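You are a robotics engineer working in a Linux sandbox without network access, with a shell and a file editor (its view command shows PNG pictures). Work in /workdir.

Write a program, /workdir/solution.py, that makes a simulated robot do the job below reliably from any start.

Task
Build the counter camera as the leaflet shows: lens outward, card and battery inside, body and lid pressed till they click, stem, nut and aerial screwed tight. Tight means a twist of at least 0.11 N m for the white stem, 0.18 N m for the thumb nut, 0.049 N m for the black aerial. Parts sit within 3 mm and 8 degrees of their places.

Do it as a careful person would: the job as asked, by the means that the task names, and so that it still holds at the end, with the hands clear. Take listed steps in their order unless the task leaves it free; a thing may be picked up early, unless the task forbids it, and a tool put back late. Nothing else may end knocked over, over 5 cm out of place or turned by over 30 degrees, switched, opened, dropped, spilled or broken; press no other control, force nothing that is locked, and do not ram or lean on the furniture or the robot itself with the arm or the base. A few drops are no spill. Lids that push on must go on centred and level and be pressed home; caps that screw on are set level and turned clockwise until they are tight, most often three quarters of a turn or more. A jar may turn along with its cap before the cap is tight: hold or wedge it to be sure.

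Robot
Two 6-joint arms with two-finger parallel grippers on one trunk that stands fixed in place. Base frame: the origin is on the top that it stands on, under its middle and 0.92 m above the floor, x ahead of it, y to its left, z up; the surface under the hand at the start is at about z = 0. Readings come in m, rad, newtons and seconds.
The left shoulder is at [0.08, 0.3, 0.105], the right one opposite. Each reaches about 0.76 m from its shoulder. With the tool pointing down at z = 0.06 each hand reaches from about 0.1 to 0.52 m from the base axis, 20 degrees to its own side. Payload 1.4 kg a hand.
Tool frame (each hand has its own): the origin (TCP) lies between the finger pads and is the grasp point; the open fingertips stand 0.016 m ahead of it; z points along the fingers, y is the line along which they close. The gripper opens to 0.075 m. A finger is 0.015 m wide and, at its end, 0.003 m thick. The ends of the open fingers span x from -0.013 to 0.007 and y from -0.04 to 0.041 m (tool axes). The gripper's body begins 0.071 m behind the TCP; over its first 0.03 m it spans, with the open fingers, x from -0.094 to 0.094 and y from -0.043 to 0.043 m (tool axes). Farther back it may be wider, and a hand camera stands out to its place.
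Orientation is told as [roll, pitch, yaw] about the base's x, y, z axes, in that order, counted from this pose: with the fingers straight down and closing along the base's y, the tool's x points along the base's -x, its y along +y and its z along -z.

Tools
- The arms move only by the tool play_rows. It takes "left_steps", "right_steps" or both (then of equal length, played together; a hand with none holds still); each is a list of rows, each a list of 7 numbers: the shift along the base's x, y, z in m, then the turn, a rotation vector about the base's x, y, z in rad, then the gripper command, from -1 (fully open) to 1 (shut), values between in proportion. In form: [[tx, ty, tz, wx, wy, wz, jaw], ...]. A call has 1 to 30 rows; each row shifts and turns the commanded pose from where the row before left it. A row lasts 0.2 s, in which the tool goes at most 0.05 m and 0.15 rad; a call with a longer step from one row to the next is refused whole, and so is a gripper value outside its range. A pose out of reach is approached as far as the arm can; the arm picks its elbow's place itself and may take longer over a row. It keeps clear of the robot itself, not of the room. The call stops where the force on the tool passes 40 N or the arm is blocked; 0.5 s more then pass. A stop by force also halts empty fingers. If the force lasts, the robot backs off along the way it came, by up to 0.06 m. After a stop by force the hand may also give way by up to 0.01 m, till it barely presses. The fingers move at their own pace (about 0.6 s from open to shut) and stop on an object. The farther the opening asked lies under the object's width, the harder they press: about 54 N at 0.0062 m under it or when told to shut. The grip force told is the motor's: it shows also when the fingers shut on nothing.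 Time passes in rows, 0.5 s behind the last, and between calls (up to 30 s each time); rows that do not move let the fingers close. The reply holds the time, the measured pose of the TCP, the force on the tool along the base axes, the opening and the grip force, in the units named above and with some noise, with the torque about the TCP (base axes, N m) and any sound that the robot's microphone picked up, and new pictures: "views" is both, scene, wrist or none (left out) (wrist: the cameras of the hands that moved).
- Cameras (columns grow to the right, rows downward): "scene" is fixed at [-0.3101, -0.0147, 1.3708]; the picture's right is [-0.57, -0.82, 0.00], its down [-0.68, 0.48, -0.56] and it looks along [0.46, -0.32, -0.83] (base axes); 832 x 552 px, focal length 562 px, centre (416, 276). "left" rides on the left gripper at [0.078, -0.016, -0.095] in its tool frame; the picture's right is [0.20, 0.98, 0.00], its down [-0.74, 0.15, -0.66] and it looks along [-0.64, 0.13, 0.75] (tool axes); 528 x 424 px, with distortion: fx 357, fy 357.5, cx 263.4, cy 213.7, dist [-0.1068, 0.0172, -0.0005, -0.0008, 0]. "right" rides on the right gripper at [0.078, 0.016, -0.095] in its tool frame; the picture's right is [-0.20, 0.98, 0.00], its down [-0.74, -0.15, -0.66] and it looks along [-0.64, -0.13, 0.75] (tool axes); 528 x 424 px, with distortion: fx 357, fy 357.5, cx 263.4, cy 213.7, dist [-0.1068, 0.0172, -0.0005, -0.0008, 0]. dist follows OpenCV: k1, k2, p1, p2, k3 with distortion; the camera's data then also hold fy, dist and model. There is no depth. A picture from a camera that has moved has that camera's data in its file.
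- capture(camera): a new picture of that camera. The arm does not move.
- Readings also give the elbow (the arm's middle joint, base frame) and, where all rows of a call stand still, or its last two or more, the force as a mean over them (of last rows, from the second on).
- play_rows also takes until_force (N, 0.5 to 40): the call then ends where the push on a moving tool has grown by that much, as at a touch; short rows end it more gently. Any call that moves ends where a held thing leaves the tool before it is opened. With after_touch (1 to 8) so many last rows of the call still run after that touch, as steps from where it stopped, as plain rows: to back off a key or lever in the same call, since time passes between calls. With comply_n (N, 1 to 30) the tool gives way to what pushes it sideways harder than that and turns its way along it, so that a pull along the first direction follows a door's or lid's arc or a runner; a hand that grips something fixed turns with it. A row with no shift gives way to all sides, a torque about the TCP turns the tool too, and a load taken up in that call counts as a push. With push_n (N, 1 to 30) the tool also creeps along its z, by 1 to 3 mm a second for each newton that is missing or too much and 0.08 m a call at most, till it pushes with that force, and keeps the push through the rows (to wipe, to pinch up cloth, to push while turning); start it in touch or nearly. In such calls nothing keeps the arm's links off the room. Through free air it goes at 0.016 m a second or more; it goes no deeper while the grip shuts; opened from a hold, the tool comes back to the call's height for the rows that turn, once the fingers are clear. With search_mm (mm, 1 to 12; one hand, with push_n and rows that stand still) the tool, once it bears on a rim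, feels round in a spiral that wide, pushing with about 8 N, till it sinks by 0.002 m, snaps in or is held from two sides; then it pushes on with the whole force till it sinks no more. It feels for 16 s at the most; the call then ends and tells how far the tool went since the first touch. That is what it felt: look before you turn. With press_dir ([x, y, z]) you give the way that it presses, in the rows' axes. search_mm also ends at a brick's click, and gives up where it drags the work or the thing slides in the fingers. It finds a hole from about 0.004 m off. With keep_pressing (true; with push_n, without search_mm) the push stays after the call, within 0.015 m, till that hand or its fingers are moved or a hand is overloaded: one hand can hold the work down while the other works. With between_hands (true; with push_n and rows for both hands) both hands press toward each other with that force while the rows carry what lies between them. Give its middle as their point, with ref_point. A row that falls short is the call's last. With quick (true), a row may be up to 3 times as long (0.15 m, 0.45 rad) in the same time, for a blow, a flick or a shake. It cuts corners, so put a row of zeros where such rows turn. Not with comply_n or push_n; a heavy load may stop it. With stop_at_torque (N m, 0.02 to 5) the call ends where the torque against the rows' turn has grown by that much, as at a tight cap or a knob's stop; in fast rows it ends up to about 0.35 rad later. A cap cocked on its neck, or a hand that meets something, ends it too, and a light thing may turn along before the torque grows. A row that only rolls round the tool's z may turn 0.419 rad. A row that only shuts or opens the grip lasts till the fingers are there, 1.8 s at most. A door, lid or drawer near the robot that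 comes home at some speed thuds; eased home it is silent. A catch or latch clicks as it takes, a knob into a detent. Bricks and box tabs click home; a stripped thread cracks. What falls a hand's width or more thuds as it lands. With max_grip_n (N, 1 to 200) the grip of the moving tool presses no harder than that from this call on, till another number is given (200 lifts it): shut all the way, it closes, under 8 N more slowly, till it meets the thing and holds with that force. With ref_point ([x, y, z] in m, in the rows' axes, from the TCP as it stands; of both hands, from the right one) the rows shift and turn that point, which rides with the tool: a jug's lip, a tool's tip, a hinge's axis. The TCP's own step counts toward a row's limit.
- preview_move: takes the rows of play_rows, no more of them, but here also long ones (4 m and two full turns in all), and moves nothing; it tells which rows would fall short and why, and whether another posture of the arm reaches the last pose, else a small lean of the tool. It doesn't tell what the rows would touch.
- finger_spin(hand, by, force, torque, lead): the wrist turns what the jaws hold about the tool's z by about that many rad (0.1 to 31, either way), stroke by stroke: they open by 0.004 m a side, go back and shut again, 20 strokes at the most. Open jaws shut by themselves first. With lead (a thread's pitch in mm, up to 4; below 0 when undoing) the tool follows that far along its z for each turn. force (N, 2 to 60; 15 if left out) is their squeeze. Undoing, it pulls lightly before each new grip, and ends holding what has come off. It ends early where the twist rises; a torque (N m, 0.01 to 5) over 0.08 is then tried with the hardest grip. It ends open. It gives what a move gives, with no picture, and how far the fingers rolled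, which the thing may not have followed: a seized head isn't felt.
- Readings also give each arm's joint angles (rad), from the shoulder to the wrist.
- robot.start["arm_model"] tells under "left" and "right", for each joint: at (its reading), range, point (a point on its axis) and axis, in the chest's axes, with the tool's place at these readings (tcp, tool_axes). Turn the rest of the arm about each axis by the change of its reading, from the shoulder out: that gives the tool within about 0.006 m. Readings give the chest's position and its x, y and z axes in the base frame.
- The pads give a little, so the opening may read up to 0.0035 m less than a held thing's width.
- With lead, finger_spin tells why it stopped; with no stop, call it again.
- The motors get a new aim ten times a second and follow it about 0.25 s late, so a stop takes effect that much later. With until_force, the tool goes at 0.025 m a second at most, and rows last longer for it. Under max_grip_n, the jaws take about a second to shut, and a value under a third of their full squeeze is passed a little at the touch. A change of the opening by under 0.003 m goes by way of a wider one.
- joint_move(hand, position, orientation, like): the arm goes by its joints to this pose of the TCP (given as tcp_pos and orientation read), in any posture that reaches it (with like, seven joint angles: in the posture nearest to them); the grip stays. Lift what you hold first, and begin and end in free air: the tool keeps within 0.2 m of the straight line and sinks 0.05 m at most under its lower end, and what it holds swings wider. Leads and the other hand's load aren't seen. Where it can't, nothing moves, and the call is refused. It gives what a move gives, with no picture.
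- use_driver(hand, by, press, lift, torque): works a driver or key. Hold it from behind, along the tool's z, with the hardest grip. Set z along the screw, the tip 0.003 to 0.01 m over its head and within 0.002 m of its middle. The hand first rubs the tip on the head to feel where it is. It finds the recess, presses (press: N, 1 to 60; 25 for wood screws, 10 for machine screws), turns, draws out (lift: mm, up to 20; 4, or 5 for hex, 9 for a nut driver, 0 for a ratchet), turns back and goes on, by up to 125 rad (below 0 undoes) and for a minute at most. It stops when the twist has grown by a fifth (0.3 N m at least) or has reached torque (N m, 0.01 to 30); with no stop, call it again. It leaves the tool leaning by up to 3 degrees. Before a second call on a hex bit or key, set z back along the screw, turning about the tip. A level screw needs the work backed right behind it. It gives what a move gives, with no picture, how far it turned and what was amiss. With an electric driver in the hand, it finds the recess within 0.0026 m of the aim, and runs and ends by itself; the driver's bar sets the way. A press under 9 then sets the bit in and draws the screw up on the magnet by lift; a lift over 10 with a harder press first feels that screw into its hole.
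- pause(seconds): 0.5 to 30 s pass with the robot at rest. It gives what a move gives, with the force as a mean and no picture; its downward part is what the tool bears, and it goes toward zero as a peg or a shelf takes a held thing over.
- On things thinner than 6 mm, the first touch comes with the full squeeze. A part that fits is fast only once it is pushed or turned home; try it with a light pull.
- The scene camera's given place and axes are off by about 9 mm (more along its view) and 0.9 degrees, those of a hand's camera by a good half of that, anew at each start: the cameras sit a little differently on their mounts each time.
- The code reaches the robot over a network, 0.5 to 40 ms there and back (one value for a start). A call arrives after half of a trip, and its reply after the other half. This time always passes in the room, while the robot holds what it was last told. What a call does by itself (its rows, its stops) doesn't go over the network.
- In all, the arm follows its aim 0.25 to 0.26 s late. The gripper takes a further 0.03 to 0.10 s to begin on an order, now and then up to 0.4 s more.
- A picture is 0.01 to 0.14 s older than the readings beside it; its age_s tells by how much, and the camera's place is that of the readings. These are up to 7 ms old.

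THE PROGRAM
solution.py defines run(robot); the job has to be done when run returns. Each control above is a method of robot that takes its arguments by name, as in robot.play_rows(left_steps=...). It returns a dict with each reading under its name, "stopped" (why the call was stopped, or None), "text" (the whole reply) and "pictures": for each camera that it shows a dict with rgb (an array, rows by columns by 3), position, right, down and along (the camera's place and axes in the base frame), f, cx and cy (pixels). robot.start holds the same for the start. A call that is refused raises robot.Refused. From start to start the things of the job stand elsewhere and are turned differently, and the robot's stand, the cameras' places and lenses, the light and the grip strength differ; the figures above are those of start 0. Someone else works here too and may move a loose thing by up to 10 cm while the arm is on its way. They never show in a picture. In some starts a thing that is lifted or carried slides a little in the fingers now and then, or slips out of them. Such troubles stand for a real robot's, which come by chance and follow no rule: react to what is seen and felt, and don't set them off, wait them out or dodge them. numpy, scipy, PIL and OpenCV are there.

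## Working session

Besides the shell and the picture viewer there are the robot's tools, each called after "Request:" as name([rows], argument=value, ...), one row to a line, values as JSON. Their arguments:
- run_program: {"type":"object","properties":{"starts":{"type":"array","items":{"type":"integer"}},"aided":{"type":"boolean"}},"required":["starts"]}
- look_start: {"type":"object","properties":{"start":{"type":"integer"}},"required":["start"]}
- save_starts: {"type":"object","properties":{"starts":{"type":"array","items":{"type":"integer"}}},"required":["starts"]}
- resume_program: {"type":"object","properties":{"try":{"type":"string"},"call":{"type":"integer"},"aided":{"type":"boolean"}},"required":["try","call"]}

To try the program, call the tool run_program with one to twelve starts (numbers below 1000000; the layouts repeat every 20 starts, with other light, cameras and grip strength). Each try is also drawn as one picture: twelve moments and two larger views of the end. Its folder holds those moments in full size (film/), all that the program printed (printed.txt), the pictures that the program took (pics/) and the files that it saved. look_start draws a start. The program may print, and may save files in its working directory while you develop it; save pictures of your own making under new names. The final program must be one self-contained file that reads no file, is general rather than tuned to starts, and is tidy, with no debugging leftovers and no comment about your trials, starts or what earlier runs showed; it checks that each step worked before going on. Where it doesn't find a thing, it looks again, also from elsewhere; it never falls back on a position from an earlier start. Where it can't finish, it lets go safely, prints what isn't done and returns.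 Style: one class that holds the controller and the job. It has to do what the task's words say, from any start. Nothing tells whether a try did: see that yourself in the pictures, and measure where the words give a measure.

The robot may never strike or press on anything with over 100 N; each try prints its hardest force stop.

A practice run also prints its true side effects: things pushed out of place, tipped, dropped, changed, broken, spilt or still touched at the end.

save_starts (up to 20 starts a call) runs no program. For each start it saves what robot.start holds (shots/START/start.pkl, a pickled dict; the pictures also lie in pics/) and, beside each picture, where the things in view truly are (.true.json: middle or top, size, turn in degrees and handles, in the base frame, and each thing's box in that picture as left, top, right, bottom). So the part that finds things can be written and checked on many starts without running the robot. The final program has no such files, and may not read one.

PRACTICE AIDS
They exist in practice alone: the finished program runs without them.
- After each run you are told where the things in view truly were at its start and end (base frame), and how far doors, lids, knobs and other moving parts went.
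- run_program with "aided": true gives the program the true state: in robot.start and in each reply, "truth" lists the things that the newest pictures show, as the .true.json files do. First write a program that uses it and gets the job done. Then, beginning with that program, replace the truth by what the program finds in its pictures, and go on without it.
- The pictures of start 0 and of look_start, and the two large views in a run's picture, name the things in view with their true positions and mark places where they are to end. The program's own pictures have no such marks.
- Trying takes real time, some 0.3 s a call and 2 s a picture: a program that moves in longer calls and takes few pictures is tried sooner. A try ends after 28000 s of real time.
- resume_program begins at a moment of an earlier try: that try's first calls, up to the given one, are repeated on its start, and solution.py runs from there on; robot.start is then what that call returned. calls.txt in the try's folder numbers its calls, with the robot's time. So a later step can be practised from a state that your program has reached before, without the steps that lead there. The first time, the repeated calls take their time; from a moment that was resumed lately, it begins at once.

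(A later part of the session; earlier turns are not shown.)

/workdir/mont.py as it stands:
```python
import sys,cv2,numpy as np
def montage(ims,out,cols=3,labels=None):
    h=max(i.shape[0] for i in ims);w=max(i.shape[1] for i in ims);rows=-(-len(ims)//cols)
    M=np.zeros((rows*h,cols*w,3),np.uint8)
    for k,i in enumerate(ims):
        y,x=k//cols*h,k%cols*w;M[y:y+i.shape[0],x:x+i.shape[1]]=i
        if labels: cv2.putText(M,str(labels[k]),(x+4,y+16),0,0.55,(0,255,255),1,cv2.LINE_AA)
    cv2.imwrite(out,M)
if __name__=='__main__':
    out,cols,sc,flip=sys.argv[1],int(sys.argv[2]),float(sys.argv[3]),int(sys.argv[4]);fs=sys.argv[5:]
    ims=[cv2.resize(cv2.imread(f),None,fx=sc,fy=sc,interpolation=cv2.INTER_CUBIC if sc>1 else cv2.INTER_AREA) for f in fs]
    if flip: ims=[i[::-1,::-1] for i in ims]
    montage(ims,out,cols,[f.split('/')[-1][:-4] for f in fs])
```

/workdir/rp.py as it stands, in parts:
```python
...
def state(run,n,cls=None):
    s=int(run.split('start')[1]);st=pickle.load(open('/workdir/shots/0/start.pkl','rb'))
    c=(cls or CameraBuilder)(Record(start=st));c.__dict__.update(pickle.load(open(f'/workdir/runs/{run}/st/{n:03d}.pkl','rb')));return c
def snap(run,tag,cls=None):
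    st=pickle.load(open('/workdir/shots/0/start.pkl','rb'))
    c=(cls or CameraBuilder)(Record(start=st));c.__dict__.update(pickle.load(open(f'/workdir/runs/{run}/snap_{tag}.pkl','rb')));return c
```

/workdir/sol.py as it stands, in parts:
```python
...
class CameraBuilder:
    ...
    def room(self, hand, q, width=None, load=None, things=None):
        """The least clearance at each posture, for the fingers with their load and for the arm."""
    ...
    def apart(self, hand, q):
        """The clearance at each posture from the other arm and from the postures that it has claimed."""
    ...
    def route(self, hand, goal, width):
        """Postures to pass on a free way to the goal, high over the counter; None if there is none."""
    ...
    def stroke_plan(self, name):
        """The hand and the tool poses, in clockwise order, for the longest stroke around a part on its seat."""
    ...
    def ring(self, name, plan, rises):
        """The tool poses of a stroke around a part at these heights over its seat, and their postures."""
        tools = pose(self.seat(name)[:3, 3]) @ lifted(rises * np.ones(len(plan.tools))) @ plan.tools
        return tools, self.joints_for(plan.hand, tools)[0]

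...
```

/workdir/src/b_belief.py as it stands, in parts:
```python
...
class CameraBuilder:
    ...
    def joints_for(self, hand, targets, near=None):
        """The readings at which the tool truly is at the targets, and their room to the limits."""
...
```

```bash
cd /workdir; cat devx.py; cat exp.py; cat rep.sh lg.sh
```

```text
"""development hooks: logging, truth, overlays, snapshots"""
import os
os.environ.setdefault('OMP_NUM_THREADS','1');os.environ.setdefault('OPENBLAS_NUM_THREADS','1')
import sys,pickle,time,traceback,builtins
sys.path.insert(0,'/workdir')
import sol
from sol import *
cv2.setNumThreads(1)
np.set_printoptions(linewidth=220,suppress=True,precision=1)
NAMES={'round black foot':'foot','grey arm':'arm','red memory card':'card','orange battery':'battery','white stem':'stem','thumb nut':'nut','white camera body':'body','grey lid':'lid','black aerial':'aerial','blue parts board':'board','blue parts block':'block','camera leaflet':'leaflet'}
def say(*a):
    with open('log.txt','a') as f: builtins.print(*a,file=f)
def _print(*a):
    say('PRINT',*a)
    if not str(a[0]).startswith('Setback'):builtins.print(*a)
sol.print=_print
def tpose(t): return pose(t['centre'],Z*np.radians(t['yaw']))@lifted(-t['size'][2]/2)
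class Dev(CameraBuilder):
    n=0;truth={};t=0;pics=True
    def call(s,tool,**k):
        try:r=super().call(tool,**k)
        except s.robot.Refused as e:
            s.n+=1;say('#%d'%s.n,'REFUSED',tool,str(e)[:200]);raise
        s.n+=1;s.t=r.get('t',s.t)
        for o in r.get('truth',[]):
            if o['name'] in NAMES:
                n=NAMES[o['name']];old=s.truth.get(n);s.truth={**s.truth,n:o}
                if old and s.parent[n] is None and (norm(np.subtract(old['centre'],o['centre']))>.008 or abs(old['tilt']-o['tilt'])>10):say('MOVED',s.n,n,old['centre'],old['yaw'],o['centre'],o['yaw'],o['tilt'])
        if tool=='capture':return r
        extra=[l for l in r['text'].split('\n') if l.strip() and not any(l.startswith(a) for a in('t:','left_','right_','chest','left joints','right joints'))]
        hs=[h for h in SIDE if h+'_steps' in k or k.get('hand')==h]
        o={a:(round(float(b),3) if isinstance(b,float) else b) for a,b in k.items() if 'steps' not in a and a not in('hand','position','orientation','like','press_dir')}
        ex=' | '.join(extra).replace('the commanded pose is now the measured one','cm').replace('stopped in row','STOP').replace(' hand)',')')[:300]
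        say('#%d'%s.n,'t%.0f'%s.t,tool[:4],*['%s n%d %s F%s M%.2f w%.1f g%.0f'%(h[0],len(k.get(h+'_steps',[])),place(s.where(h),PAD[None])[0]*1e3,np.array(r[h+'_contact_force']).round(),r[h+'_torque'][2],r[h+'_width']*1e3,r[h+'_gripper_force']) for h in hs if h+'_torque' in r],o or '',ex)
        if 'heard' in r['text']:say('HEARD',s.n,re.findall('heard: (.*)',r['text']),s.latches)
        return r
    def study(s,h,pic):
        if s.pics:
            os.makedirs('st',exist_ok=True);pickle.dump({k:(v.astype(np.float64) if k=='cov' else v) for k,v in s.__dict__.items() if k not in('robot','lens','reply','zones')}|{'reply':{k:v for k,v in s.reply.items() if k!='pictures'}},open('st/%03d.pkl'%s.n,'wb'))
        held={a.holds:s.value[a.holds] for a in s.arms.values() if a.holds};f=super().study(h,pic)
        for k,v in held.items():
            g=gap(v,s.value[k])*1e3
            if norm(g[:3])>3.5 or norm(g[3:])>100:say('SLID',s.n,k,g)
        say('#%d'%s.n,'  look',h[0],' '.join('%s:%d/%d/%d%s'%(k[:4],v.count,v.quality*100,v.surprise,('w' if v.wide else '')+('' if v.good else '!')) for k,v in f.items()))
        if s.pics:
            im=cv2.resize(pic.rgb[...,::-1],None,fx=2,fy=2,interpolation=cv2.INTER_CUBIC);im=cv2.LUT(im,(255*(np.arange(256)/255.)**.75).astype(np.uint8))
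            for k,v in f.items():
                for (a,b),hit in zip(v.seen.pixels*2+.5,v.hits):cv2.circle(im,(int(a*8),int(b*8)),9,((0,255,0) if v.good else (0,255,255)) if hit else (0,0,255),-1,cv2.LINE_AA,3)
            cv2.imwrite('ov_%03d.jpg'%s.n,im[::-1,::-1],[1,75])
        return f
    def adopt(s,name,hand,fit):
        super().adopt(name,hand,fit);say('ADOPT',s.n,s.tell(name),'merit %.2f'%fit.merit)
    def tell(s,k):
        T=s.where(k);o=s.truth.get(k);c=place(T,SHAPES[k].middle[None]*(0,0,1))[0]
        return '%s %s y%.0f t%.0f'%(k,(c*1e3).round().astype(int),heading(T)/DEG,np.arccos(min(T[2,2],1))/DEG)+(' | true %s %s %s'%([round(v*1e3) for v in o['centre']],o['yaw'],o['tilt']) if o else '')
    def snapshot(s,tag):
        pickle.dump({k:v for k,v in s.__dict__.items() if k!='robot' and k!='lens'},open('snap_%s.pkl'%tag,'wb'));say('=== snapshot',tag,'call',s.n,'t%.0f'%s.t,'cpu%.0f'%time.process_time())
    @classmethod
    def restore(c,robot,path):
        s=c.__new__(c);s.__dict__.update(pickle.load(open(path,'rb')));s.robot=robot
        s.lens=picture(pickle.load(open('/workdir/shots/0/start.pkl','rb'))['pictures']['left']);return s
    def survey(s):
        super().survey()
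        for k in s.known:say('   ',s.tell(k),'trust',s.trust[k])
    def assemble(s,name):
        s.snapshot(name);super().assemble(name);say('DONE',s.tell(name),'rise %.1f'%(s.rise(name)*1e3),s.yaws())
    def yaws(s):
        y={k:s.truth.get(k,{}).get('yaw',0) for k in SHAPES};w=lambda a,b:'%s-%s %.0f'%(a,b,wrapped(y[a]-y[b],360))
        return 'foot %.0f '%y['foot']+' '.join(w(a,b) for a,b in(('stem','foot'),('arm','stem'),('nut','stem'),('aerial','body')) if a in s.mounted)
    def retighten(s):
        s.snapshot('retighten');say('BEARINGS',np.array(s.bearings)/DEG);super().retighten();say('FINAL',s.yaws())
    def rearm(s,name,height):
        say('REARM',s.n,name,height);super().rearm(name,height)
    def choose_bearing(s):
        super().choose_bearing();say('bearing %.0f'%(heading(s.where('stem'))/DEG))
    def pick(s,h,name,k):
        g=grips(name);say('PICK',s.n,h,name,'yaw %.0f pitch %.0f'%(g.yaws[k]/DEG,g.pitches[k]/DEG));super().pick(h,name,k)
    def feel_in(s,h,a):
        n=s.arms[h].holds;m=gap(s.seat(n),s.where(n))*1e3;k=s.n;r=super().feel_in(h,a);say('FEEL',k,n,m,r,s.n-k,'->',gap(s.seat(n),s.where(n))[:3]*1e3);return r
    def stroke(s,name,plan,q):
        r=super().stroke(name,plan,q);say('stroke',s.n,name,len(plan.tools),r,'sq%.0f rise %.1f'%(q,s.rise(name)*1e3),'foot',s.truth.get('foot',{}).get('yaw'));return r
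    def back_off(s):
        s.snapshot('back%d'%s.n);super().back_off()
    def carry_on(s):
        try:
            for name in SEATS:
                if name not in s.done:s.assemble(name)
            s.retighten();_print('The camera is built.')
        except RuntimeError as e:_print('Giving up',e,s.done)
        s.stand_back()
def guard(f):
    def run(robot):
        try:f(robot)
        except BaseException:say(traceback.format_exc());builtins.print('EXC',traceback.format_exc()[-300:])
    return run
def resume(robot,run,n,cls=None):
    import glob
    s=(cls or Dev).restore(robot,sorted(glob.glob(f'/workdir/runs/{run}/snap_*.pkl'))[0]);s.__dict__.update(pickle.load(open(f'/workdir/runs/{run}/st/{n:03d}.pkl','rb')));return s
from devx import *
class Ex(Dev):
    pics=False
    def tr(s,tag):
        s.snap('right');B=s.truth['body'];say('T',tag,s.latches,*[(k,s.truth[k]['centre'],s.truth[k]['yaw'],s.truth[k]['tilt']) for k in('body','lid','aerial') if k in s.truth],B['foot_top_z'])
    def poke(s,at,forces):
        yaws, pitches = np.array(list(itertools.product(np.arange(12) * 30 * DEG, PITCHES))).T
        touches = pose(np.multiply(at,MM)) @ pointing(yaws, pitches) @ pose(-TIP)
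        e=s.ease('left',lifted(np.array([.004,.02,.04]))[:,None]@s.where('body')@touches,MM,s.surroundings())
        k=(np.where(e>0,e-pitches,-9)).argmax();say('poke',at,e[k],yaws[k]/DEG,pitches[k]/DEG);touch=touches[k];hand='left'
        s.arrive(hand, lifted(np.array([.04, 0])) @ s.where('body') @ touch, 0);s.look(hand)
        s.line(hand, lifted(3 * MM) @ s.where('body') @ touch)
        s.settle(hand, lifted(2 * MM) @ s.where('body') @ touch, TIP, 2 * MM, 3)
        s.line(hand, lifted(-MM) @ s.where('body') @ touch);q=s.arms[hand].q
        for f in forces:
            if s.unlatched():s.bear(hand,q,f,TIP)
        s.tr('poked');s.bear(hand,s.arms[hand].q,0);s.ascend(hand,.04)
    def hoist(s,height,force=40):
        handle='aerial';ways, things = grips(handle), s.surroundings(without=[handle])
        hand, choice = s.easiest(s.where(handle) @ ways.tools, ways.widths + 2 * GAPE, things, ways.costs)
        s.grasp(hand, handle, ways.tools[choice], ways.widths[choice])
        arm, start = s.arms[hand], s.where(hand)[2, 3]
        s.set_jaw(hand, 0, max_grip_n=force);posture = arm.q
        for f in range(4, 14):
            if s.where(hand)[2, 3] < start + height:s.bear(hand, posture, -f);s.tr('lift')
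        s.bear(hand,posture,0);s.tr('down');s.bear(hand, arm.q, 0)
        s.set_jaw(hand, ways.widths[choice] + 2 * GAPE);s.withdraw(hand, handle);s.tr('free')
#!/bin/sh
# short digest of runs: rep.sh NNN
for d in runs/$1*; do echo "== $d: $(grep -c ADOPT $d/log.txt) adopt; $(grep snapshot $d/log.txt | grep -v back | awk '{printf "%s@%s ",$3,$5}') $(grep snapshot $d/log.txt | tail -1 | awk '{print $6,$7}')"; grep -A1 "PRINT\|Error" $d/log.txt | grep -v "^--\|^#" | sed 's/PRINT Setback: //; s/=== snapshot back[0-9]* call/@/; s/ t[0-9]* cpu[0-9]*//' | tr '\n' ' ' | cut -c1-700; echo; grep HEARD $d/log.txt | sed "s/HEARD //; s/[][']//g" | tr '\n' ';'; echo; done
#!/bin/sh
# lg.sh RUN FROM TO [grep -v pattern]
awk -v a=$2 -v b=$3 '/^#/{n=substr($1,2)+0} n>=a&&n<=b' runs/$1/log.txt | grep -v "${4:-^===}" | sed "s/ play / /; s/  */ /g; s/\[ /[/g; s/'max_grip_n'/mg/; s/'until_force'/uf/; s/'stop_at_torque'/st/; s/the torque grew by the amount asked; cm/TQ/; s/ t[0-9]* / /; s/\.\([] ]\)/\1/g" | cut -c1-${W:-150}
```

```bash
cd /workdir; cat leaf.py; cat sv.py; cat fake.py; cat rp.py
```

```text
from tk import *
from mont import montage
V,tr,bel=pickle.load(open('v/V0.pkl','rb'))
L=pickle.load(open('runs/005_start0/log.pkl','rb'))
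t=[o for n,k,r in L for o in r.get('truth',[]) if o['name']=='camera leaflet'][0];print(t)
F=pose([t['centre'][0],t['centre'][1],0],Z*np.radians(t['yaw']))@pose(-96.5*MM*Y,63*DEG*X)
us=np.arange(-210,210,.3);vs=np.arange(297,0,-.3);G=(us[None,:,None]*X+vs[:,None,None]*Y)*MM
best=np.zeros(G.shape[:2]);out=np.zeros(G.shape[:2]+(3,))
for w in V:
    M=inv(w.C)@F;P=place(M,G.reshape(-1,3));ok=in_view(w.pic,P)
    if ok.mean()<.1:continue
    sub=P.reshape(G.shape)[::10,::10];hid=behind_solids(sub.reshape(-1,3),np.vstack(list(w.screens[0].values()))).any(1).reshape(sub.shape[:2])
    hid=cv2.resize(cv2.dilate(hid.astype(np.uint8),np.ones((5,5))),G.shape[1::-1])>0
    sc=(ok*np.abs(unit(P)@M[:3,2])/norm(P,axis=1)**2).reshape(G.shape[:2])*~hid
    im=sample(w.pic.rgb.astype(np.float32),project(w.pic,P).reshape(*G.shape[:2],2));m=sc>best;out[m]=im[m];best[m]=sc[m]
cv2.imwrite('v/a.png',out[...,::-1].clip(0,255).astype(np.uint8));print(best.max())
"""replay the survey pictures of runs: sv.py module maxpics run..."""
import sys,importlib
m=importlib.import_module(sys.argv[1]);sys.modules['sol']=m
from rp import *
FS=float(os.environ.get("FS",1))
PER={'foot':1e-3,'stem':1e-3,'nut':1e-3,'aerial':1e-3,'lid':180,'battery':180,'card':180}
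for run in sys.argv[3:]:
    s=int(run.split('start')[1]);st=pickle.load(open(f'shots/{s}/start.pkl','rb'));c=CameraBuilder(Record(start=st));t=time.time()
    T={}
    for f in glob.glob(f'shots/{s}/pics/*.true.json'):
        J=json.load(open(f))
        for o in (J if isinstance(J,list) else J.get('things',J.get('truth'))):
            if o['name'] in NAMES:T[NAMES[o['name']]]=o
    log=open(f'runs/{run}/log.txt').read();end=re.search(r'snapshot stem call (\d+)',log);end=int(end[1]) if end else 999
    for k,a,y in re.findall(r'^    (\w+) .*true (\[.*\]) (\S+)',log,re.M):T[k]={'centre':np.array(eval(a))*MM,'yaw':float(y)}
    cam={h:c.value[h,'camera'].copy() for h in SIDE}
    import rp;rp.nominal=lambda h:cam[h]
    ev=[];ad=c.adopt;S=[];A=[];done=None
    def err(k):return (place(c.where(k),SHAPES[k].middle[None]*(0,0,1))[0]-T[k]['centre'])*1e3
    def adopt(k,h,f):
        ad(k,h,f)
        if k in T:
            d=norm(err(k));y=abs(wrapped(heading(c.where(k))/DEG-T[k]['yaw'],PER.get(k,360)))
            if d>35 or y>14:ev.append('%d:%s(BAD d%d y%d m%.2f)'%(i,k[:4],d,y,f.merit));return
        if k in('leaflet','body'):ev.append('%d:%s'%(i,k[:4]))
    c.adopt=adopt
    for i,n in enumerate([n for n in files(run) if n<=end][:int(sys.argv[2])]):
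        h,d=load(run,n);d["f"]*=FS;d["fy"]*=FS;rp.goto(c,h,d);pic=picture(d);fits=c.study(h,pic);c.search(h,pic,fits)
        first=[f for k,f in fits.items() if k in SEATS and f.good and c.trust[k]>2][:1];S+=[f.surprise for f in first];A+=[min(f.surprise,15) for k,f in fits.items() if k in SEATS and f.good]
        if done is None and min(c.trust.values())>=2:done=i
    E=np.array([err(k) for k in c.known if k in T and k not in('leaflet','board')])
    print(run,'n%d done@%s t%.0f'%(i+1,done,time.time()-t),'mean',np.median(E,0),'spread %.1f'%np.sqrt(((E-np.median(E,0))**2).sum(1).mean()),'all %.2f'%np.mean(A),'surp',np.percentile(S or [0],[50,90]),*ev,[k for k in c.trust if c.trust[k]<2],flush=True)
    if os.environ.get('V'):
        for h in SIDE:
            print('  ',h,'base',gap(pose(c.arms[h].points[0]),c.value[h,'base'])*1e3,'off',c.value[h,'joints'][:6]*1e3,'give',c.value[h,'joints'][6:10]*1e3,'cam',gap(cam[h],c.value[h,'camera'])*1e3)
            sd=np.sqrt(c.cov.diagonal())*1e3;print('      sd',sd[c.slot[h,'base']],sd[c.slot[h,'joints']][:10],sd[c.slot[h,'camera']])
"""kinematic stand-in for the robot, to shake out errors before a real try"""
import sys,os,pickle,json
from devx import *
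class Fake:
    class Refused(Exception):pass
    def __init__(s,n):
        s.start=pickle.load(open(f'/workdir/shots/{n}/start.pkl','rb'));s.st=dict(s.start);s.st['stopped']=None;s.st['text']='';s.m=CameraBuilder(s);T={}
        for c in['scene','left','right']:
            for t in json.load(open(f'/workdir/shots/{n}/pics/000_{c}.true.json'))['things']:T.setdefault(t['name'],t)
        def walk(o):
            if isinstance(o,dict):
                if 'name' in o:yield o
                else:
                    for v in o.values():yield from walk(v)
            elif isinstance(o,(list,tuple)):
                for v in o:yield from walk(v)
        f=f'/workdir/runs/005_start{n}/log.pkl'
        if os.path.exists(f):T={**{o['name']:o for o in walk(pickle.load(open(f,'rb')))},**T}
        s.T={NAMES[k]:v for k,v in T.items() if k in NAMES}
    def play_rows(s,**k):
        s.st=dict(s.st);s.m.reply=s.st;s.st['stopped']='torque' if 'stop_at_torque' in k else None
        for h in SIDE:
            if h+'_steps' not in k:continue
            T=s.m.read_pose(h);q=np.array(s.st[h+'_joint angles'])[JOINTS];assert 0<len(k[h+'_steps'])<=30
            for r in k[h+'_steps']:
                assert norm(r[:3])<=.05 and norm(r[3:6])<=.15 and abs(r[6])<=1,r
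                p=T[:3,3]+r[:3];T=pose(turn=r[3:6])@T;T[:3,3]=p;q,ok=s.m.ideal_joints(h,T,q);lo,hi=s.m.arms[h].limits
                if not ok or (q<lo).any() or (q>hi).any():say('FAKE limit',q*1e3)
            s.st[h+'_tcp_pos']=T[:3,3];s.st[h+'_orientation']=Rotation.from_matrix((T@FINGERS_DOWN)[:3,:3]).as_euler('xyz');s.st[h+'_joint angles']=np.insert(q,2,0);s.st[h+'_width']=max((1-r[6])*OPEN/2,s.held.get(h,0));s.st['t']+=.5+.2*len(k[h+'_steps'])
        return s.st
    held={}
    def capture(s,camera):return dict(pictures={camera:dict(s.start['pictures'][camera],rgb=s.start['pictures'][camera]['rgb']*0)},text='')
    def __getattr__(s,n):return lambda **k:s.st
class Blind(Dev):
    def look(s,*hands,searching=False):
        for h in hands*searching:
            back=inv(s.where((h,'camera')));new=[]
            for k,o in s.robot.T.items():
                p=place(back,np.array([o['centre']]) if k!='leaflet' else place(tpose(o)@yawed(0),np.array([[-.2,-.09,0]])))
                if s.trust[k]<2 and in_view(s.lens,p,30)[0] and norm(p)<.42:
                    s.believe(k,None,tpose(o),(1,1,.3,2,2,5));s.trust[k]+=1;new.append(k)
            say('glance',h,new)
        return dict.fromkeys(s.known,True)
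    def grasp(s,h,name,g,w):
        s.robot.held[h]=w-.001;super().grasp(h,name,g,w)
    def rearm(s,name,n):
        super().rearm(name,n);s.robot.held.clear()
    def retighten(s):
        s.bearings[0]-=.2;super().retighten()
    def let_go(s,h,*a):
        s.robot.held[h]=0;super().let_go(h,*a)
    def stroke(s,name,plan,q):
        s.robot.held[plan.hand]=GRIPS[name].width*MM;super().stroke(name,plan,q);s.robot.held[plan.hand]=0;s.value[name][2,3]=SEATS[name].at[2]*MM;return True
    def press(s,h,p,n):
        super().press(h,p,n);s.latches+=1 if n==1 else .5;return True
if __name__=='__main__':
    d='/tmp/fk%s'%sys.argv[1];os.makedirs(d,exist_ok=True);os.chdir(d);open('log.txt','w');Blind(Fake(int(sys.argv[1]))).build()
"""offline helpers: load saved pictures, set readings from them"""
from devx import *
import json,glob
from PIL import Image
def load(run,n):
    f=glob.glob(f'/workdir/runs/{run}/pics/{n:03d}_*.json')[0];d=json.load(open(f));d['rgb']=np.array(Image.open(f[:-4]+'png').convert('RGB'))
    return f.split('_')[-1][:-5],d
def nominal(h):
    st=pickle.load(open('/workdir/shots/0/start.pkl','rb'));c=CameraBuilder(Record(start=st));return c.value[h,'camera']
def goto(c,h,d):
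    T=from_axes([d['right'],d['down'],d['along']],d['position'])@inv(nominal(h));r=dict(c.reply)
    q,m=None,None
    for near in(c.arms[h].q,c.joints_for(h,T)[0]):
        q,ok=c.ideal_joints(h,T,near,60)
        if ok and (q>c.arms[h].limits[0]-.02).all() and (q<c.arms[h].limits[1]+.02).all():break
    r[h+'_tcp_pos']=T[:3,3];r[h+'_orientation']=Rotation.from_matrix((T@FINGERS_DOWN)[:3,:3]).as_euler('xyz');r[h+'_joint angles']=np.insert(q,2,0);c.take_readings(r)
def files(run):
    caps=[int(l.split()[0]) for l in open(f'/workdir/runs/{run}/calls.txt') if 'capture' in l]
    fs=sorted((f for f in glob.glob(f'/workdir/runs/{run}/pics/*.json') if not f.split('/')[-1].startswith('000')),key=lambda f:int(f.split('/')[-1].split('_')[0]))
    return dict(zip(caps,fs[-len(caps):] if len(fs)>len(caps) else fs))
def load(run,n):
    f=files(run)[n];d=json.load(open(f));d['rgb']=np.array(Image.open(f[:-4]+'png').convert('RGB'))
    return f.split('_')[-1][:-5],d
def overlay(pic,fits,scale=2):
    im=cv2.resize(pic.rgb[...,::-1],None,fx=scale,fy=scale,interpolation=cv2.INTER_CUBIC);im=cv2.LUT(im,(255*(np.arange(256)/255.)**.75).astype(np.uint8))
    for v in fits:
        for (a,b),hit in zip(v.seen.pixels*scale+.5,v.hits):cv2.circle(im,(int(a*8),int(b*8)),9,(0,255,0) if hit else (0,0,255),-1,cv2.LINE_AA,3)
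    return im[::-1,::-1].copy()
def convert(c):
    A=np.eye(len(c.cov))
    for k,v in c.value.items():
        if v.ndim==2:A[c.slot[k],c.slot[k]]=adjoint(v)
    c.cov=A@c.cov@A.T;return c
def state(run,n,cls=None):
    s=int(run.split('start')[1]);st=pickle.load(open('/workdir/shots/0/start.pkl','rb'))
    c=(cls or CameraBuilder)(Record(start=st));c.__dict__.update(pickle.load(open(f'/workdir/runs/{run}/st/{n:03d}.pkl','rb')));return c
def snap(run,tag,cls=None):
    st=pickle.load(open('/workdir/shots/0/start.pkl','rb'))
    c=(cls or CameraBuilder)(Record(start=st));c.__dict__.update(pickle.load(open(f'/workdir/runs/{run}/snap_{tag}.pkl','rb')));return c
```

```bash
cd /workdir; W=190 ./lg.sh 021_start42 800 870
```

```text
#800 r n2 [355.8 52.6 198.1] F[0 -0 4] M0.04 w12.9 g34 
#801 r n3 [355.8 52.2 198.9] F[1 1 2] M0.00 w12.9 g34 
#802 r n1 [356 52 198.8] F[-0 1 -0] M0.01 w23.0 g0 
#803 r n8 [356.4 53.2 273.5] F[-3 -4 -4] M0.01 w23.0 g0 
#804 r n10 [363.4 17 208.2] F[1 0 0] M-0.04 w23.0 g0 
#805 r n1 [362.6 15.8 205.9] F[0 0 0] M0.00 w0.1 g33 
#806 look r body:98/69/3 lid:83/93/3 boar:20/100/0 aeri:69/92/2 leaf:35/100/0 nut:28/87/0
#807 r n2 [362.6 16.4 196.9] F[2 0 2] M0.00 w0.1 g32 
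#808 r n1 [362.3 15.9 196.3] F[1 -0 0] M0.00 w0.1 g32 
#809 r n1 [362.1 15.6 196.4] F[1 -0 1] M-0.01 w0.1 g32 
#810 r n1 [362.1 15.6 196.2] F[1 0 2] M0.00 w0.1 g32 
#811 r n2 [362.4 16.1 195.5] F[-3 -3 3] M0.02 w0.1 g32 
#812 r n2 [364.2 16.3 194.6] F[-3 -3 6] M-0.02 w0.1 g32 
#813 r n2 [367.2 16.9 194 ] F[-2 -3 10] M0.04 w0.1 g32 
#814 r n2 [372.8 19.7 193.2] F[-2 -2 12] M0.00 w0.1 g32 
#815 r n11 [376.9 21 196.4] F[-0 -0 -1] M0.01 w0.1 g32 
#816 r n4 [377 20.7 227 ] F[-1 -2 -2] M-0.02 w0.1 g32 
REARM 816 body 0.005
#817 r n11 [360.3 26.4 199.2] F[-1 0 -1] M0.02 w71.9 g0 
#818 look r righ:110/87/0 body:54/10/4! lid:81/24/7! leaf:44/88/1 boar:162/72/1 aeri:66/98/8w
PRINT Setback: the body was not where it had been seen
#819 r n4 [353.5 16.7 226 ] F[-4 -1 -4] M0.04 w71.9 g0 
REARM 819 lid 0.005
#820 l n9 [309.2 196.3 103.6] F[1 2 1] M0.01 w74.9 g0 
#821 look l left:100/86/0 boar:124/89/0 arm:30/50/3w! stem:38/81/3w leaf:50/80/0 nut:11/67/7! foot:111/72/0w
PRINT Setback: no hand has room to get there
REARM 821 aerial 0.01
#822 r n18 [335.1 -369.8 240.2] F[0 -1 0] M0.02 w71.9 g0 
#823 l n9 [361.1 51.6 266.6] F[-2 1 -2] M0.02 w74.9 g0 
#824 l n1 [360.2 50.7 266.8] F[-1 0 -0] M-0.03 w30.0 g0 
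#825 look l left:92/82/0 body:24/75/7w lid:76/75/4w aeri:69/86/4w leaf:71/91/1w
#826 l n2 [364.4 53.2 271.2] F[-2 0 -4] M0.00 w30.0 g0 
#827 l n8 [366.1 53.8 200 ] F[1 -0 1] M0.00 w30.0 g0 {uf: 15} 
#828 look l left:92/87/0 body:97/83/5w lid:63/81/6 aeri:81/83/4 leaf:43/88/0
#829 l n1 [366.9 55 202.3] F[-3 2 -4] M-0.07 w30.0 g0 
#830 l n1 [368.8 55.1 201.6] F[-2 1 -2] M-0.05 w30.0 g0 
#831 l n1 [369.1 54.8 201.3] F[0 -1 0] M0.03 w13.5 g16 {mg: 20} 
#832 l n1 [369.2 54.9 201.3] F[-1 1 0] M0.03 w12.8 g31 {mg: 40} 
#833 l n2 [368.7 54.6 203.2] F[1 -1 -3] M0.00 w12.8 g31 
#834 l n1 [368.3 55.2 207 ] F[2 -1 -1] M0.02 w12.8 g31 
#835 l n1 [367.4 55.1 209.9] F[3 -2 -1] M-0.06 w12.8 g31 
#836 l n1 [367.4 54.6 212.3] F[-1 1 -2] M0.02 w12.8 g31 
#837 l n3 [368.4 55 202 ] F[2 -2 3] M-0.01 w12.8 g31 
#838 l n2 [368.7 55.4 200.9] F[0 -1 3] M-0.02 w12.8 g31 
#839 l n2 [368.6 54.9 202 ] F[1 -2 0] M0.01 w12.8 g31 
#840 l n1 [368 55.6 200.6] F[0 0 1] M0.03 w22.8 g0 
#841 l n8 [366.8 56.6 274.2] F[-3 1 -2] M0.01 w22.8 g0 
#842 l n15 [334.7 372.6 240.9] F[1 -1 1] M0.02 w22.8 g0 
#843 r n15 [379.8 15.7 209.2] F[2 2 2] M0.05 w71.8 g0 
#844 r n1 [381 16.8 209.5] F[-0 -0 -0] M0.03 w0.0 g41 
#845 look r body:39/82/2 lid:80/86/4 aeri:81/41/3! leaf:68/79/0
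#846 r n2 [379.2 19.9 197.2] F[0 1 0] M0.03 w0.0 g42 
#847 r n1 [379.9 20.7 197.1] F[1 0 2] M-0.01 w0.0 g41 
#848 r n2 [381.5 20.2 195.4] F[-0 0 4] M-0.03 w0.0 g41 heard: snap
HEARD 848 ['snap'] 2
#849 r n3 [383.7 19.8 196.3] F[-2 -2 -2] M-0.07 w0.0 g41 
#850 r n4 [383.3 19.2 226.8] F[-2 -1 -2] M0.00 w0.0 g41 
DONE aerial [368 53 209] y21 | true [367, 55, 210] -29.0 0 rise 1.4 foot 89 stem-foot -128 arm-stem 63 nut-stem 65 aerial-body -53
BEARINGS [1.3 1.3 1.5 0.8 1.5 20.6]
#851 l n10 [347.7 102.7 145.2] F[-0 -0 1] M-0.02 w40.9 g0 
#852 r n13 [364.5 16.5 293.4] F[0 -2 -1] M0.00 w74.6 g0 the left forearm leant on something, up to 10 N | stops so far: 1 | STOP 6 (left): the arm was blocked (arm near the other arm); cm
#853 r n17 [296.4 -25.9 157.5] F[0 -0 1] M0.01 w74.6 g0 stops so far: 1
#854 join r n0 [295.8 -27 157.5] F[-3 0 -1] M-0.01 w74.6 g0 stops so far: 1
#855 look l left:91/89/0 body:127/69/6 arm:86/79/12 nut:51/68/15 lid:54/76/5 stem:22/85/2 leaf:157/80/0
#856 look r righ:110/89/0 body:184/89/5w arm:75/90/0 boar:115/77/0 lid:59/87/2 foot:101/82/1 aeri:47/97/30 stem:49/93/1 nut:52/70/0
#857 l n3 [342.9 100.8 125.9] F[1 -0 0] M0.00 w40.9 g0 {uf: 15} stops so far: 1
#858 l n1 [342.7 100.1 126 ] F[-0 0 -1] M-0.03 w40.9 g0 stops so far: 1
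#859 l n1 [343.4 99.1 122.2] F[0 -1 0] M-0.01 w40.9 g0 stops so far: 1
#860 l n1 [343.6 99.2 122 ] F[-1 2 -1] M0.01 w40.9 g0 stops so far: 1
#861 l n1 [343.7 98.9 122.5] F[0 0 0] M0.03 w40.9 g0 stops so far: 1
#862 l n1 [344.7 100.5 122.5] F[-2 2 -1] M-0.06 w28.7 g21 {mg: 22.0} stops so far: 1
#863 l n4 [345.2 103.1 122.7] F[-1 1 0] M0.14 w27.2 g19 {st: 0.27} stops so far: 1
#864 l n1 [345.6 101.8 121.8] F[-1 1 0] M0.01 w38.9 g0 stops so far: 1
#865 l n5 [346.4 100.8 124.4] F[-2 1 -1] M-0.04 w38.9 g0 heard: pop | stops so far: 1
HEARD 865 ['pop'] 1
stroke 865 nut 3 False sq22 rise 0.0 foot 89.0
#866 look l left:91/79/0 body:135/50/20w! boar:11/86/1 arm:109/79/6w foot:20/90/3 nut:51/80/9 stem:33/92/0 lid:25/78/3w leaf:132/80/0
#867 look r righ:110/87/0 body:199/86/7w arm:72/81/3w lid:59/94/2 boar:113/78/0 foot:100/80/11 aeri:44/97/12 stem:45/93/3w
#868 l n1 [345.5 98.5 124.3] F[-0 0 -1] M-0.05 w38.9 g0 stops so far: 1
#869 l n1 [347.4 99.3 125.1] F[-1 1 -2] M-0.03 w38.9 g0 stops so far: 1
#870 l n1 [348.1 100.2 125.2] F[0 -1 1] M0.04 w38.9 g0 stops so far: 1
```

```bash
cd /workdir; export OMP_NUM_THREADS=1; cat > t1.py <<'E'
from rp import *
c=snap('021_start42','retighten')
c.done.remove('stem')
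plan=c.stroke_plan('nut');hand,door,over=plan.hand,plan.door,c.ring('nut',plan,plan.over)[0]
tools=np.concatenate([over[[door]],c.ring('nut',plan,0)[0]]);q=c.joints_for(hand,tools)[0]
for a in c.arms.values():a.claim=np.zeros((0,6))
print(hand,c.apart(hand,q)*1e3,c.arms[hand].width,c.arms['right'].width)
print(c.route('right',REST,c.arms['right'].width) is None, np.array(c.room('right',c.arms['right'].q))*1e3)
c2=state('021_start42',855)
print(c2.apart('left',c2.arms['left'].q)*1e3, c.apart('left',c2.arms['left'].q)*1e3,(c2.arms['left'].q-q[0]))
E
python3 t1.py
```

```text
left [18.  20.3 27.9 33.7] 0.0228 0.0
False [[17.5]
 [34.1]]
[65.7] [19.1] [ 0. -0.  0. -0.  0.  0.]
```

```bash
cd /workdir; ls runs | tr '\n' ' '; echo; grep -c "" runs/0{17,18,19,20,21}*/log.txt 2>/dev/null | tr '\n' ' '; echo; grep "slipped\|left the tool\|^SLID\|^MOVED" runs/0{17,18,19,20,21}*/log.txt | cut -c6-170
```

```text
002_start0 003_start0 004_start0 004_start1 004_start8 005_start0 005_start12 005_start16 005_start23 005_start8 005_start9 006_start18 006_start5 007_start18 008_start12 008_start8 009_start12 009_start8 010_start12 011_start12 012_start12 013_start12 014_start12 015_start20 015_start21 015_start22 015_start23 015_start24 015_start25 015_start26 015_start27 016_start27 017_start27 018_start27 019_start28 019_start29 019_start30 019_start31 019_start32 019_start33 019_start34 019_start35 021_start36 021_start37 021_start38 021_start39 021_start40 021_start41 021_start42 021_start43 022_start43 023_start43 024_start43 
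runs/017_start27/log.txt:438 runs/018_start27/log.txt:268 runs/019_start28/log.txt:1409 runs/019_start29/log.txt:891 runs/019_start30/log.txt:778 runs/019_start31/log.txt:3113 runs/019_start32/log.txt:1001 runs/019_start33/log.txt:322 runs/019_start34/log.txt:311 runs/019_start35/log.txt:984 runs/021_start36/log.txt:321 runs/021_start37/log.txt:963 runs/021_start38/log.txt:781 runs/021_start39/log.txt:900 runs/021_start40/log.txt:880 runs/021_start41/log.txt:195 runs/021_start42/log.txt:1194 runs/021_start43/log.txt:1269 
019_start28/log.txt:SLID 212 arm [  -0.4   -1.     3.4 -105.8   64.4    4.7]
019_start28/log.txt:SLID 503 battery [ -0.3  -3.   -2.  -29.4   0.1  11.2]
019_start28/log.txt:SLID 513 battery [  -1.2   -6.     0.8 -144.4   25.3   -8.3]
019_start28/log.txt:SLID 535 battery [   0.2   -4.9   -1.2 -100.8   -2.6    2.6]
019_start28/log.txt:SLID 579 battery [ -0.1  -3.5   0.6 -74.8   2.3  12.3]
019_start28/log.txt:SLID 623 battery [  0.3  -3.9  -1.4 -63.9  -4.8   6. ]
019_start28/log.txt:SLID 695 lid [ -0.3   1.5  -6.9 -25.6  12.8  -7.9]
019_start28/log.txt:SLID 701 lid [-0.3 -2.3  7.1 11.   2.4 26.7]
019_start29/log.txt:MOVED 163 arm [0.26, 0.227, 0.023] 126.0 [0.257, 0.236, 0.024] 135.0 7
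019_start29/log.txt:SLID 171 arm [  8.7  -4.1  -2.4  23.   15.3 144.3]
019_start31/log.txt:SLID 164 arm [ -3.7   0.5  -4.1  49.8  -3.5 -71. ]
019_start31/log.txt:SLID 202 nut [   0.9   -0.8   -0.4  -50.  -126.1  212.1]
019_start31/log.txt:SLID 207 nut [  -0.5    0.4    1.    25.6   87.7 -132.8]
019_start31/log.txt:SLID 226 nut [ -2.9  -1.    0.  -28.1 117.  -63.7]
019_start31/log.txt:SLID 231 nut [ -0.3  -0.5   0.2  30.7 -97.   46.6]
019_start31/log.txt:SLID 258 nut [ -3.3  -0.8  -1.6 -18.5 -52.7  71.9]
019_start31/log.txt:SLID 267 nut [  3.7   0.7   1.1   7.6  64.  -40. ]
019_start31/log.txt:SLID 268 nut [ -3.   -2.   -2.5 -27.1  -6.6  54.9]
019_start31/log.txt:SLID 273 nut [   4.3    3.1    1.5   57.4    8.5 -118.8]
019_start31/log.txt:SLID 286 nut [ -1.3  -0.9  -0.5 -11.3 -66.2  82.2]
019_start32/log.txt:#272 t483 play l n12 [350.8  12.5 184.5] F[-1.  1. -1.] M-0.03 w0.0 g39  STOP 9 (left): the held thing left the tool; cm
019_start32/log.txt:PRINT Setback: the arm slipped out of the fingers
019_start32/log.txt:SLID 294 arm [ 0.2  2.6 -2.3 24.6 26.2 -5.8]
019_start32/log.txt:SLID 326 nut [   0.7    0.4   -0.3   41.6 -112.1  223.8]
019_start32/log.txt:SLID 334 nut [  -1.     0.3   -0.1  -37.4  109.9 -171.5]
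019_start32/log.txt:SLID 525 body [ 0.3  0.4 -4.3 -9.8 -3.3  1.2]
019_start32/log.txt:SLID 533 body [ -0.2  -2.7  -5.4 -78.    4.5  -1. ]
019_start32/log.txt:SLID 700 aerial [  1.1  -2.9   0.3 -98.1 -37.4  11.2]
019_start34/log.txt:MOVED 231 arm [0.244, 0.233, 0.016] 128.0 [0.179, 0.23, 0.007] 127.0 0
019_start35/log.txt:SLID 204 stem [   5.3   -6.8   -2.9 -144.3 -118.8  -63.9]
019_start35/log.txt:SLID 302 arm [  -5.6   -2.2    3.9  -83.    -9.7 -105.2]
021_start37/log.txt:SLID 229 nut [ 0.8  4.2  1.7 -3.8  9.7 30.7]
021_start37/log.txt:#416 t624 play l n18 [247.6  11.1 133.4] F[ 0.  1. -0.] M-0.06 w12.6 g0 {'stop_at_torque': 0.27} STOP 9 (left): the held thing left the tool; cm
021_start38/log.txt:SLID 551 aerial [ -0.8   4.9   3.4 112.1  16.9  20. ]
021_start38/log.txt:SLID 564 aerial [-2.1 -0.2 -3.7 24.  57.3 60.2]
021_start39/log.txt:MOVED 174 arm [0.256, 0.34, 0.01] 62.0 [0.253, 0.331, 0.012] 52.0 9
021_start39/log.txt:SLID 177 arm [  -6.7    4.5   -6.8   79.4   -3.  -172.5]
021_start39/log.txt:SLID 190 arm [ -4.2  -5.7   9.9 -78.7  52.8 -39. ]
021_start39/log.txt:SLID 197 arm [  4.2   1.8  -4.6  29.1 -35.6  56.7]
021_start39/log.txt:SLID 198 arm [ -1.   -1.6   3.3 -33.3 -29.2 -14.6]
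021_start39/log.txt:SLID 568 lid [ 0.2 -0.4 -4.8 23.9 -5.7 -1.3]
021_start40/log.txt:MOVED 198 arm [0.355, 0.307, 0.007] -98.0 [0.352, 0.295, 0.007] -83.0 0
021_start40/log.txt:SLID 204 arm [ 12.4  -0.9   1.4  -2.5  -2.3 260.8]
021_start42/log.txt:#1000 t1406 play r n1 [366.1  57.1 202.7] F[0. 1. 1.] M0.06 w0.0 g3 {'max_grip_n': 20} stops so far: 1 | STOP 1 (right): the held thing left the grep: runs/020*/log.txt: No such file or directory
```

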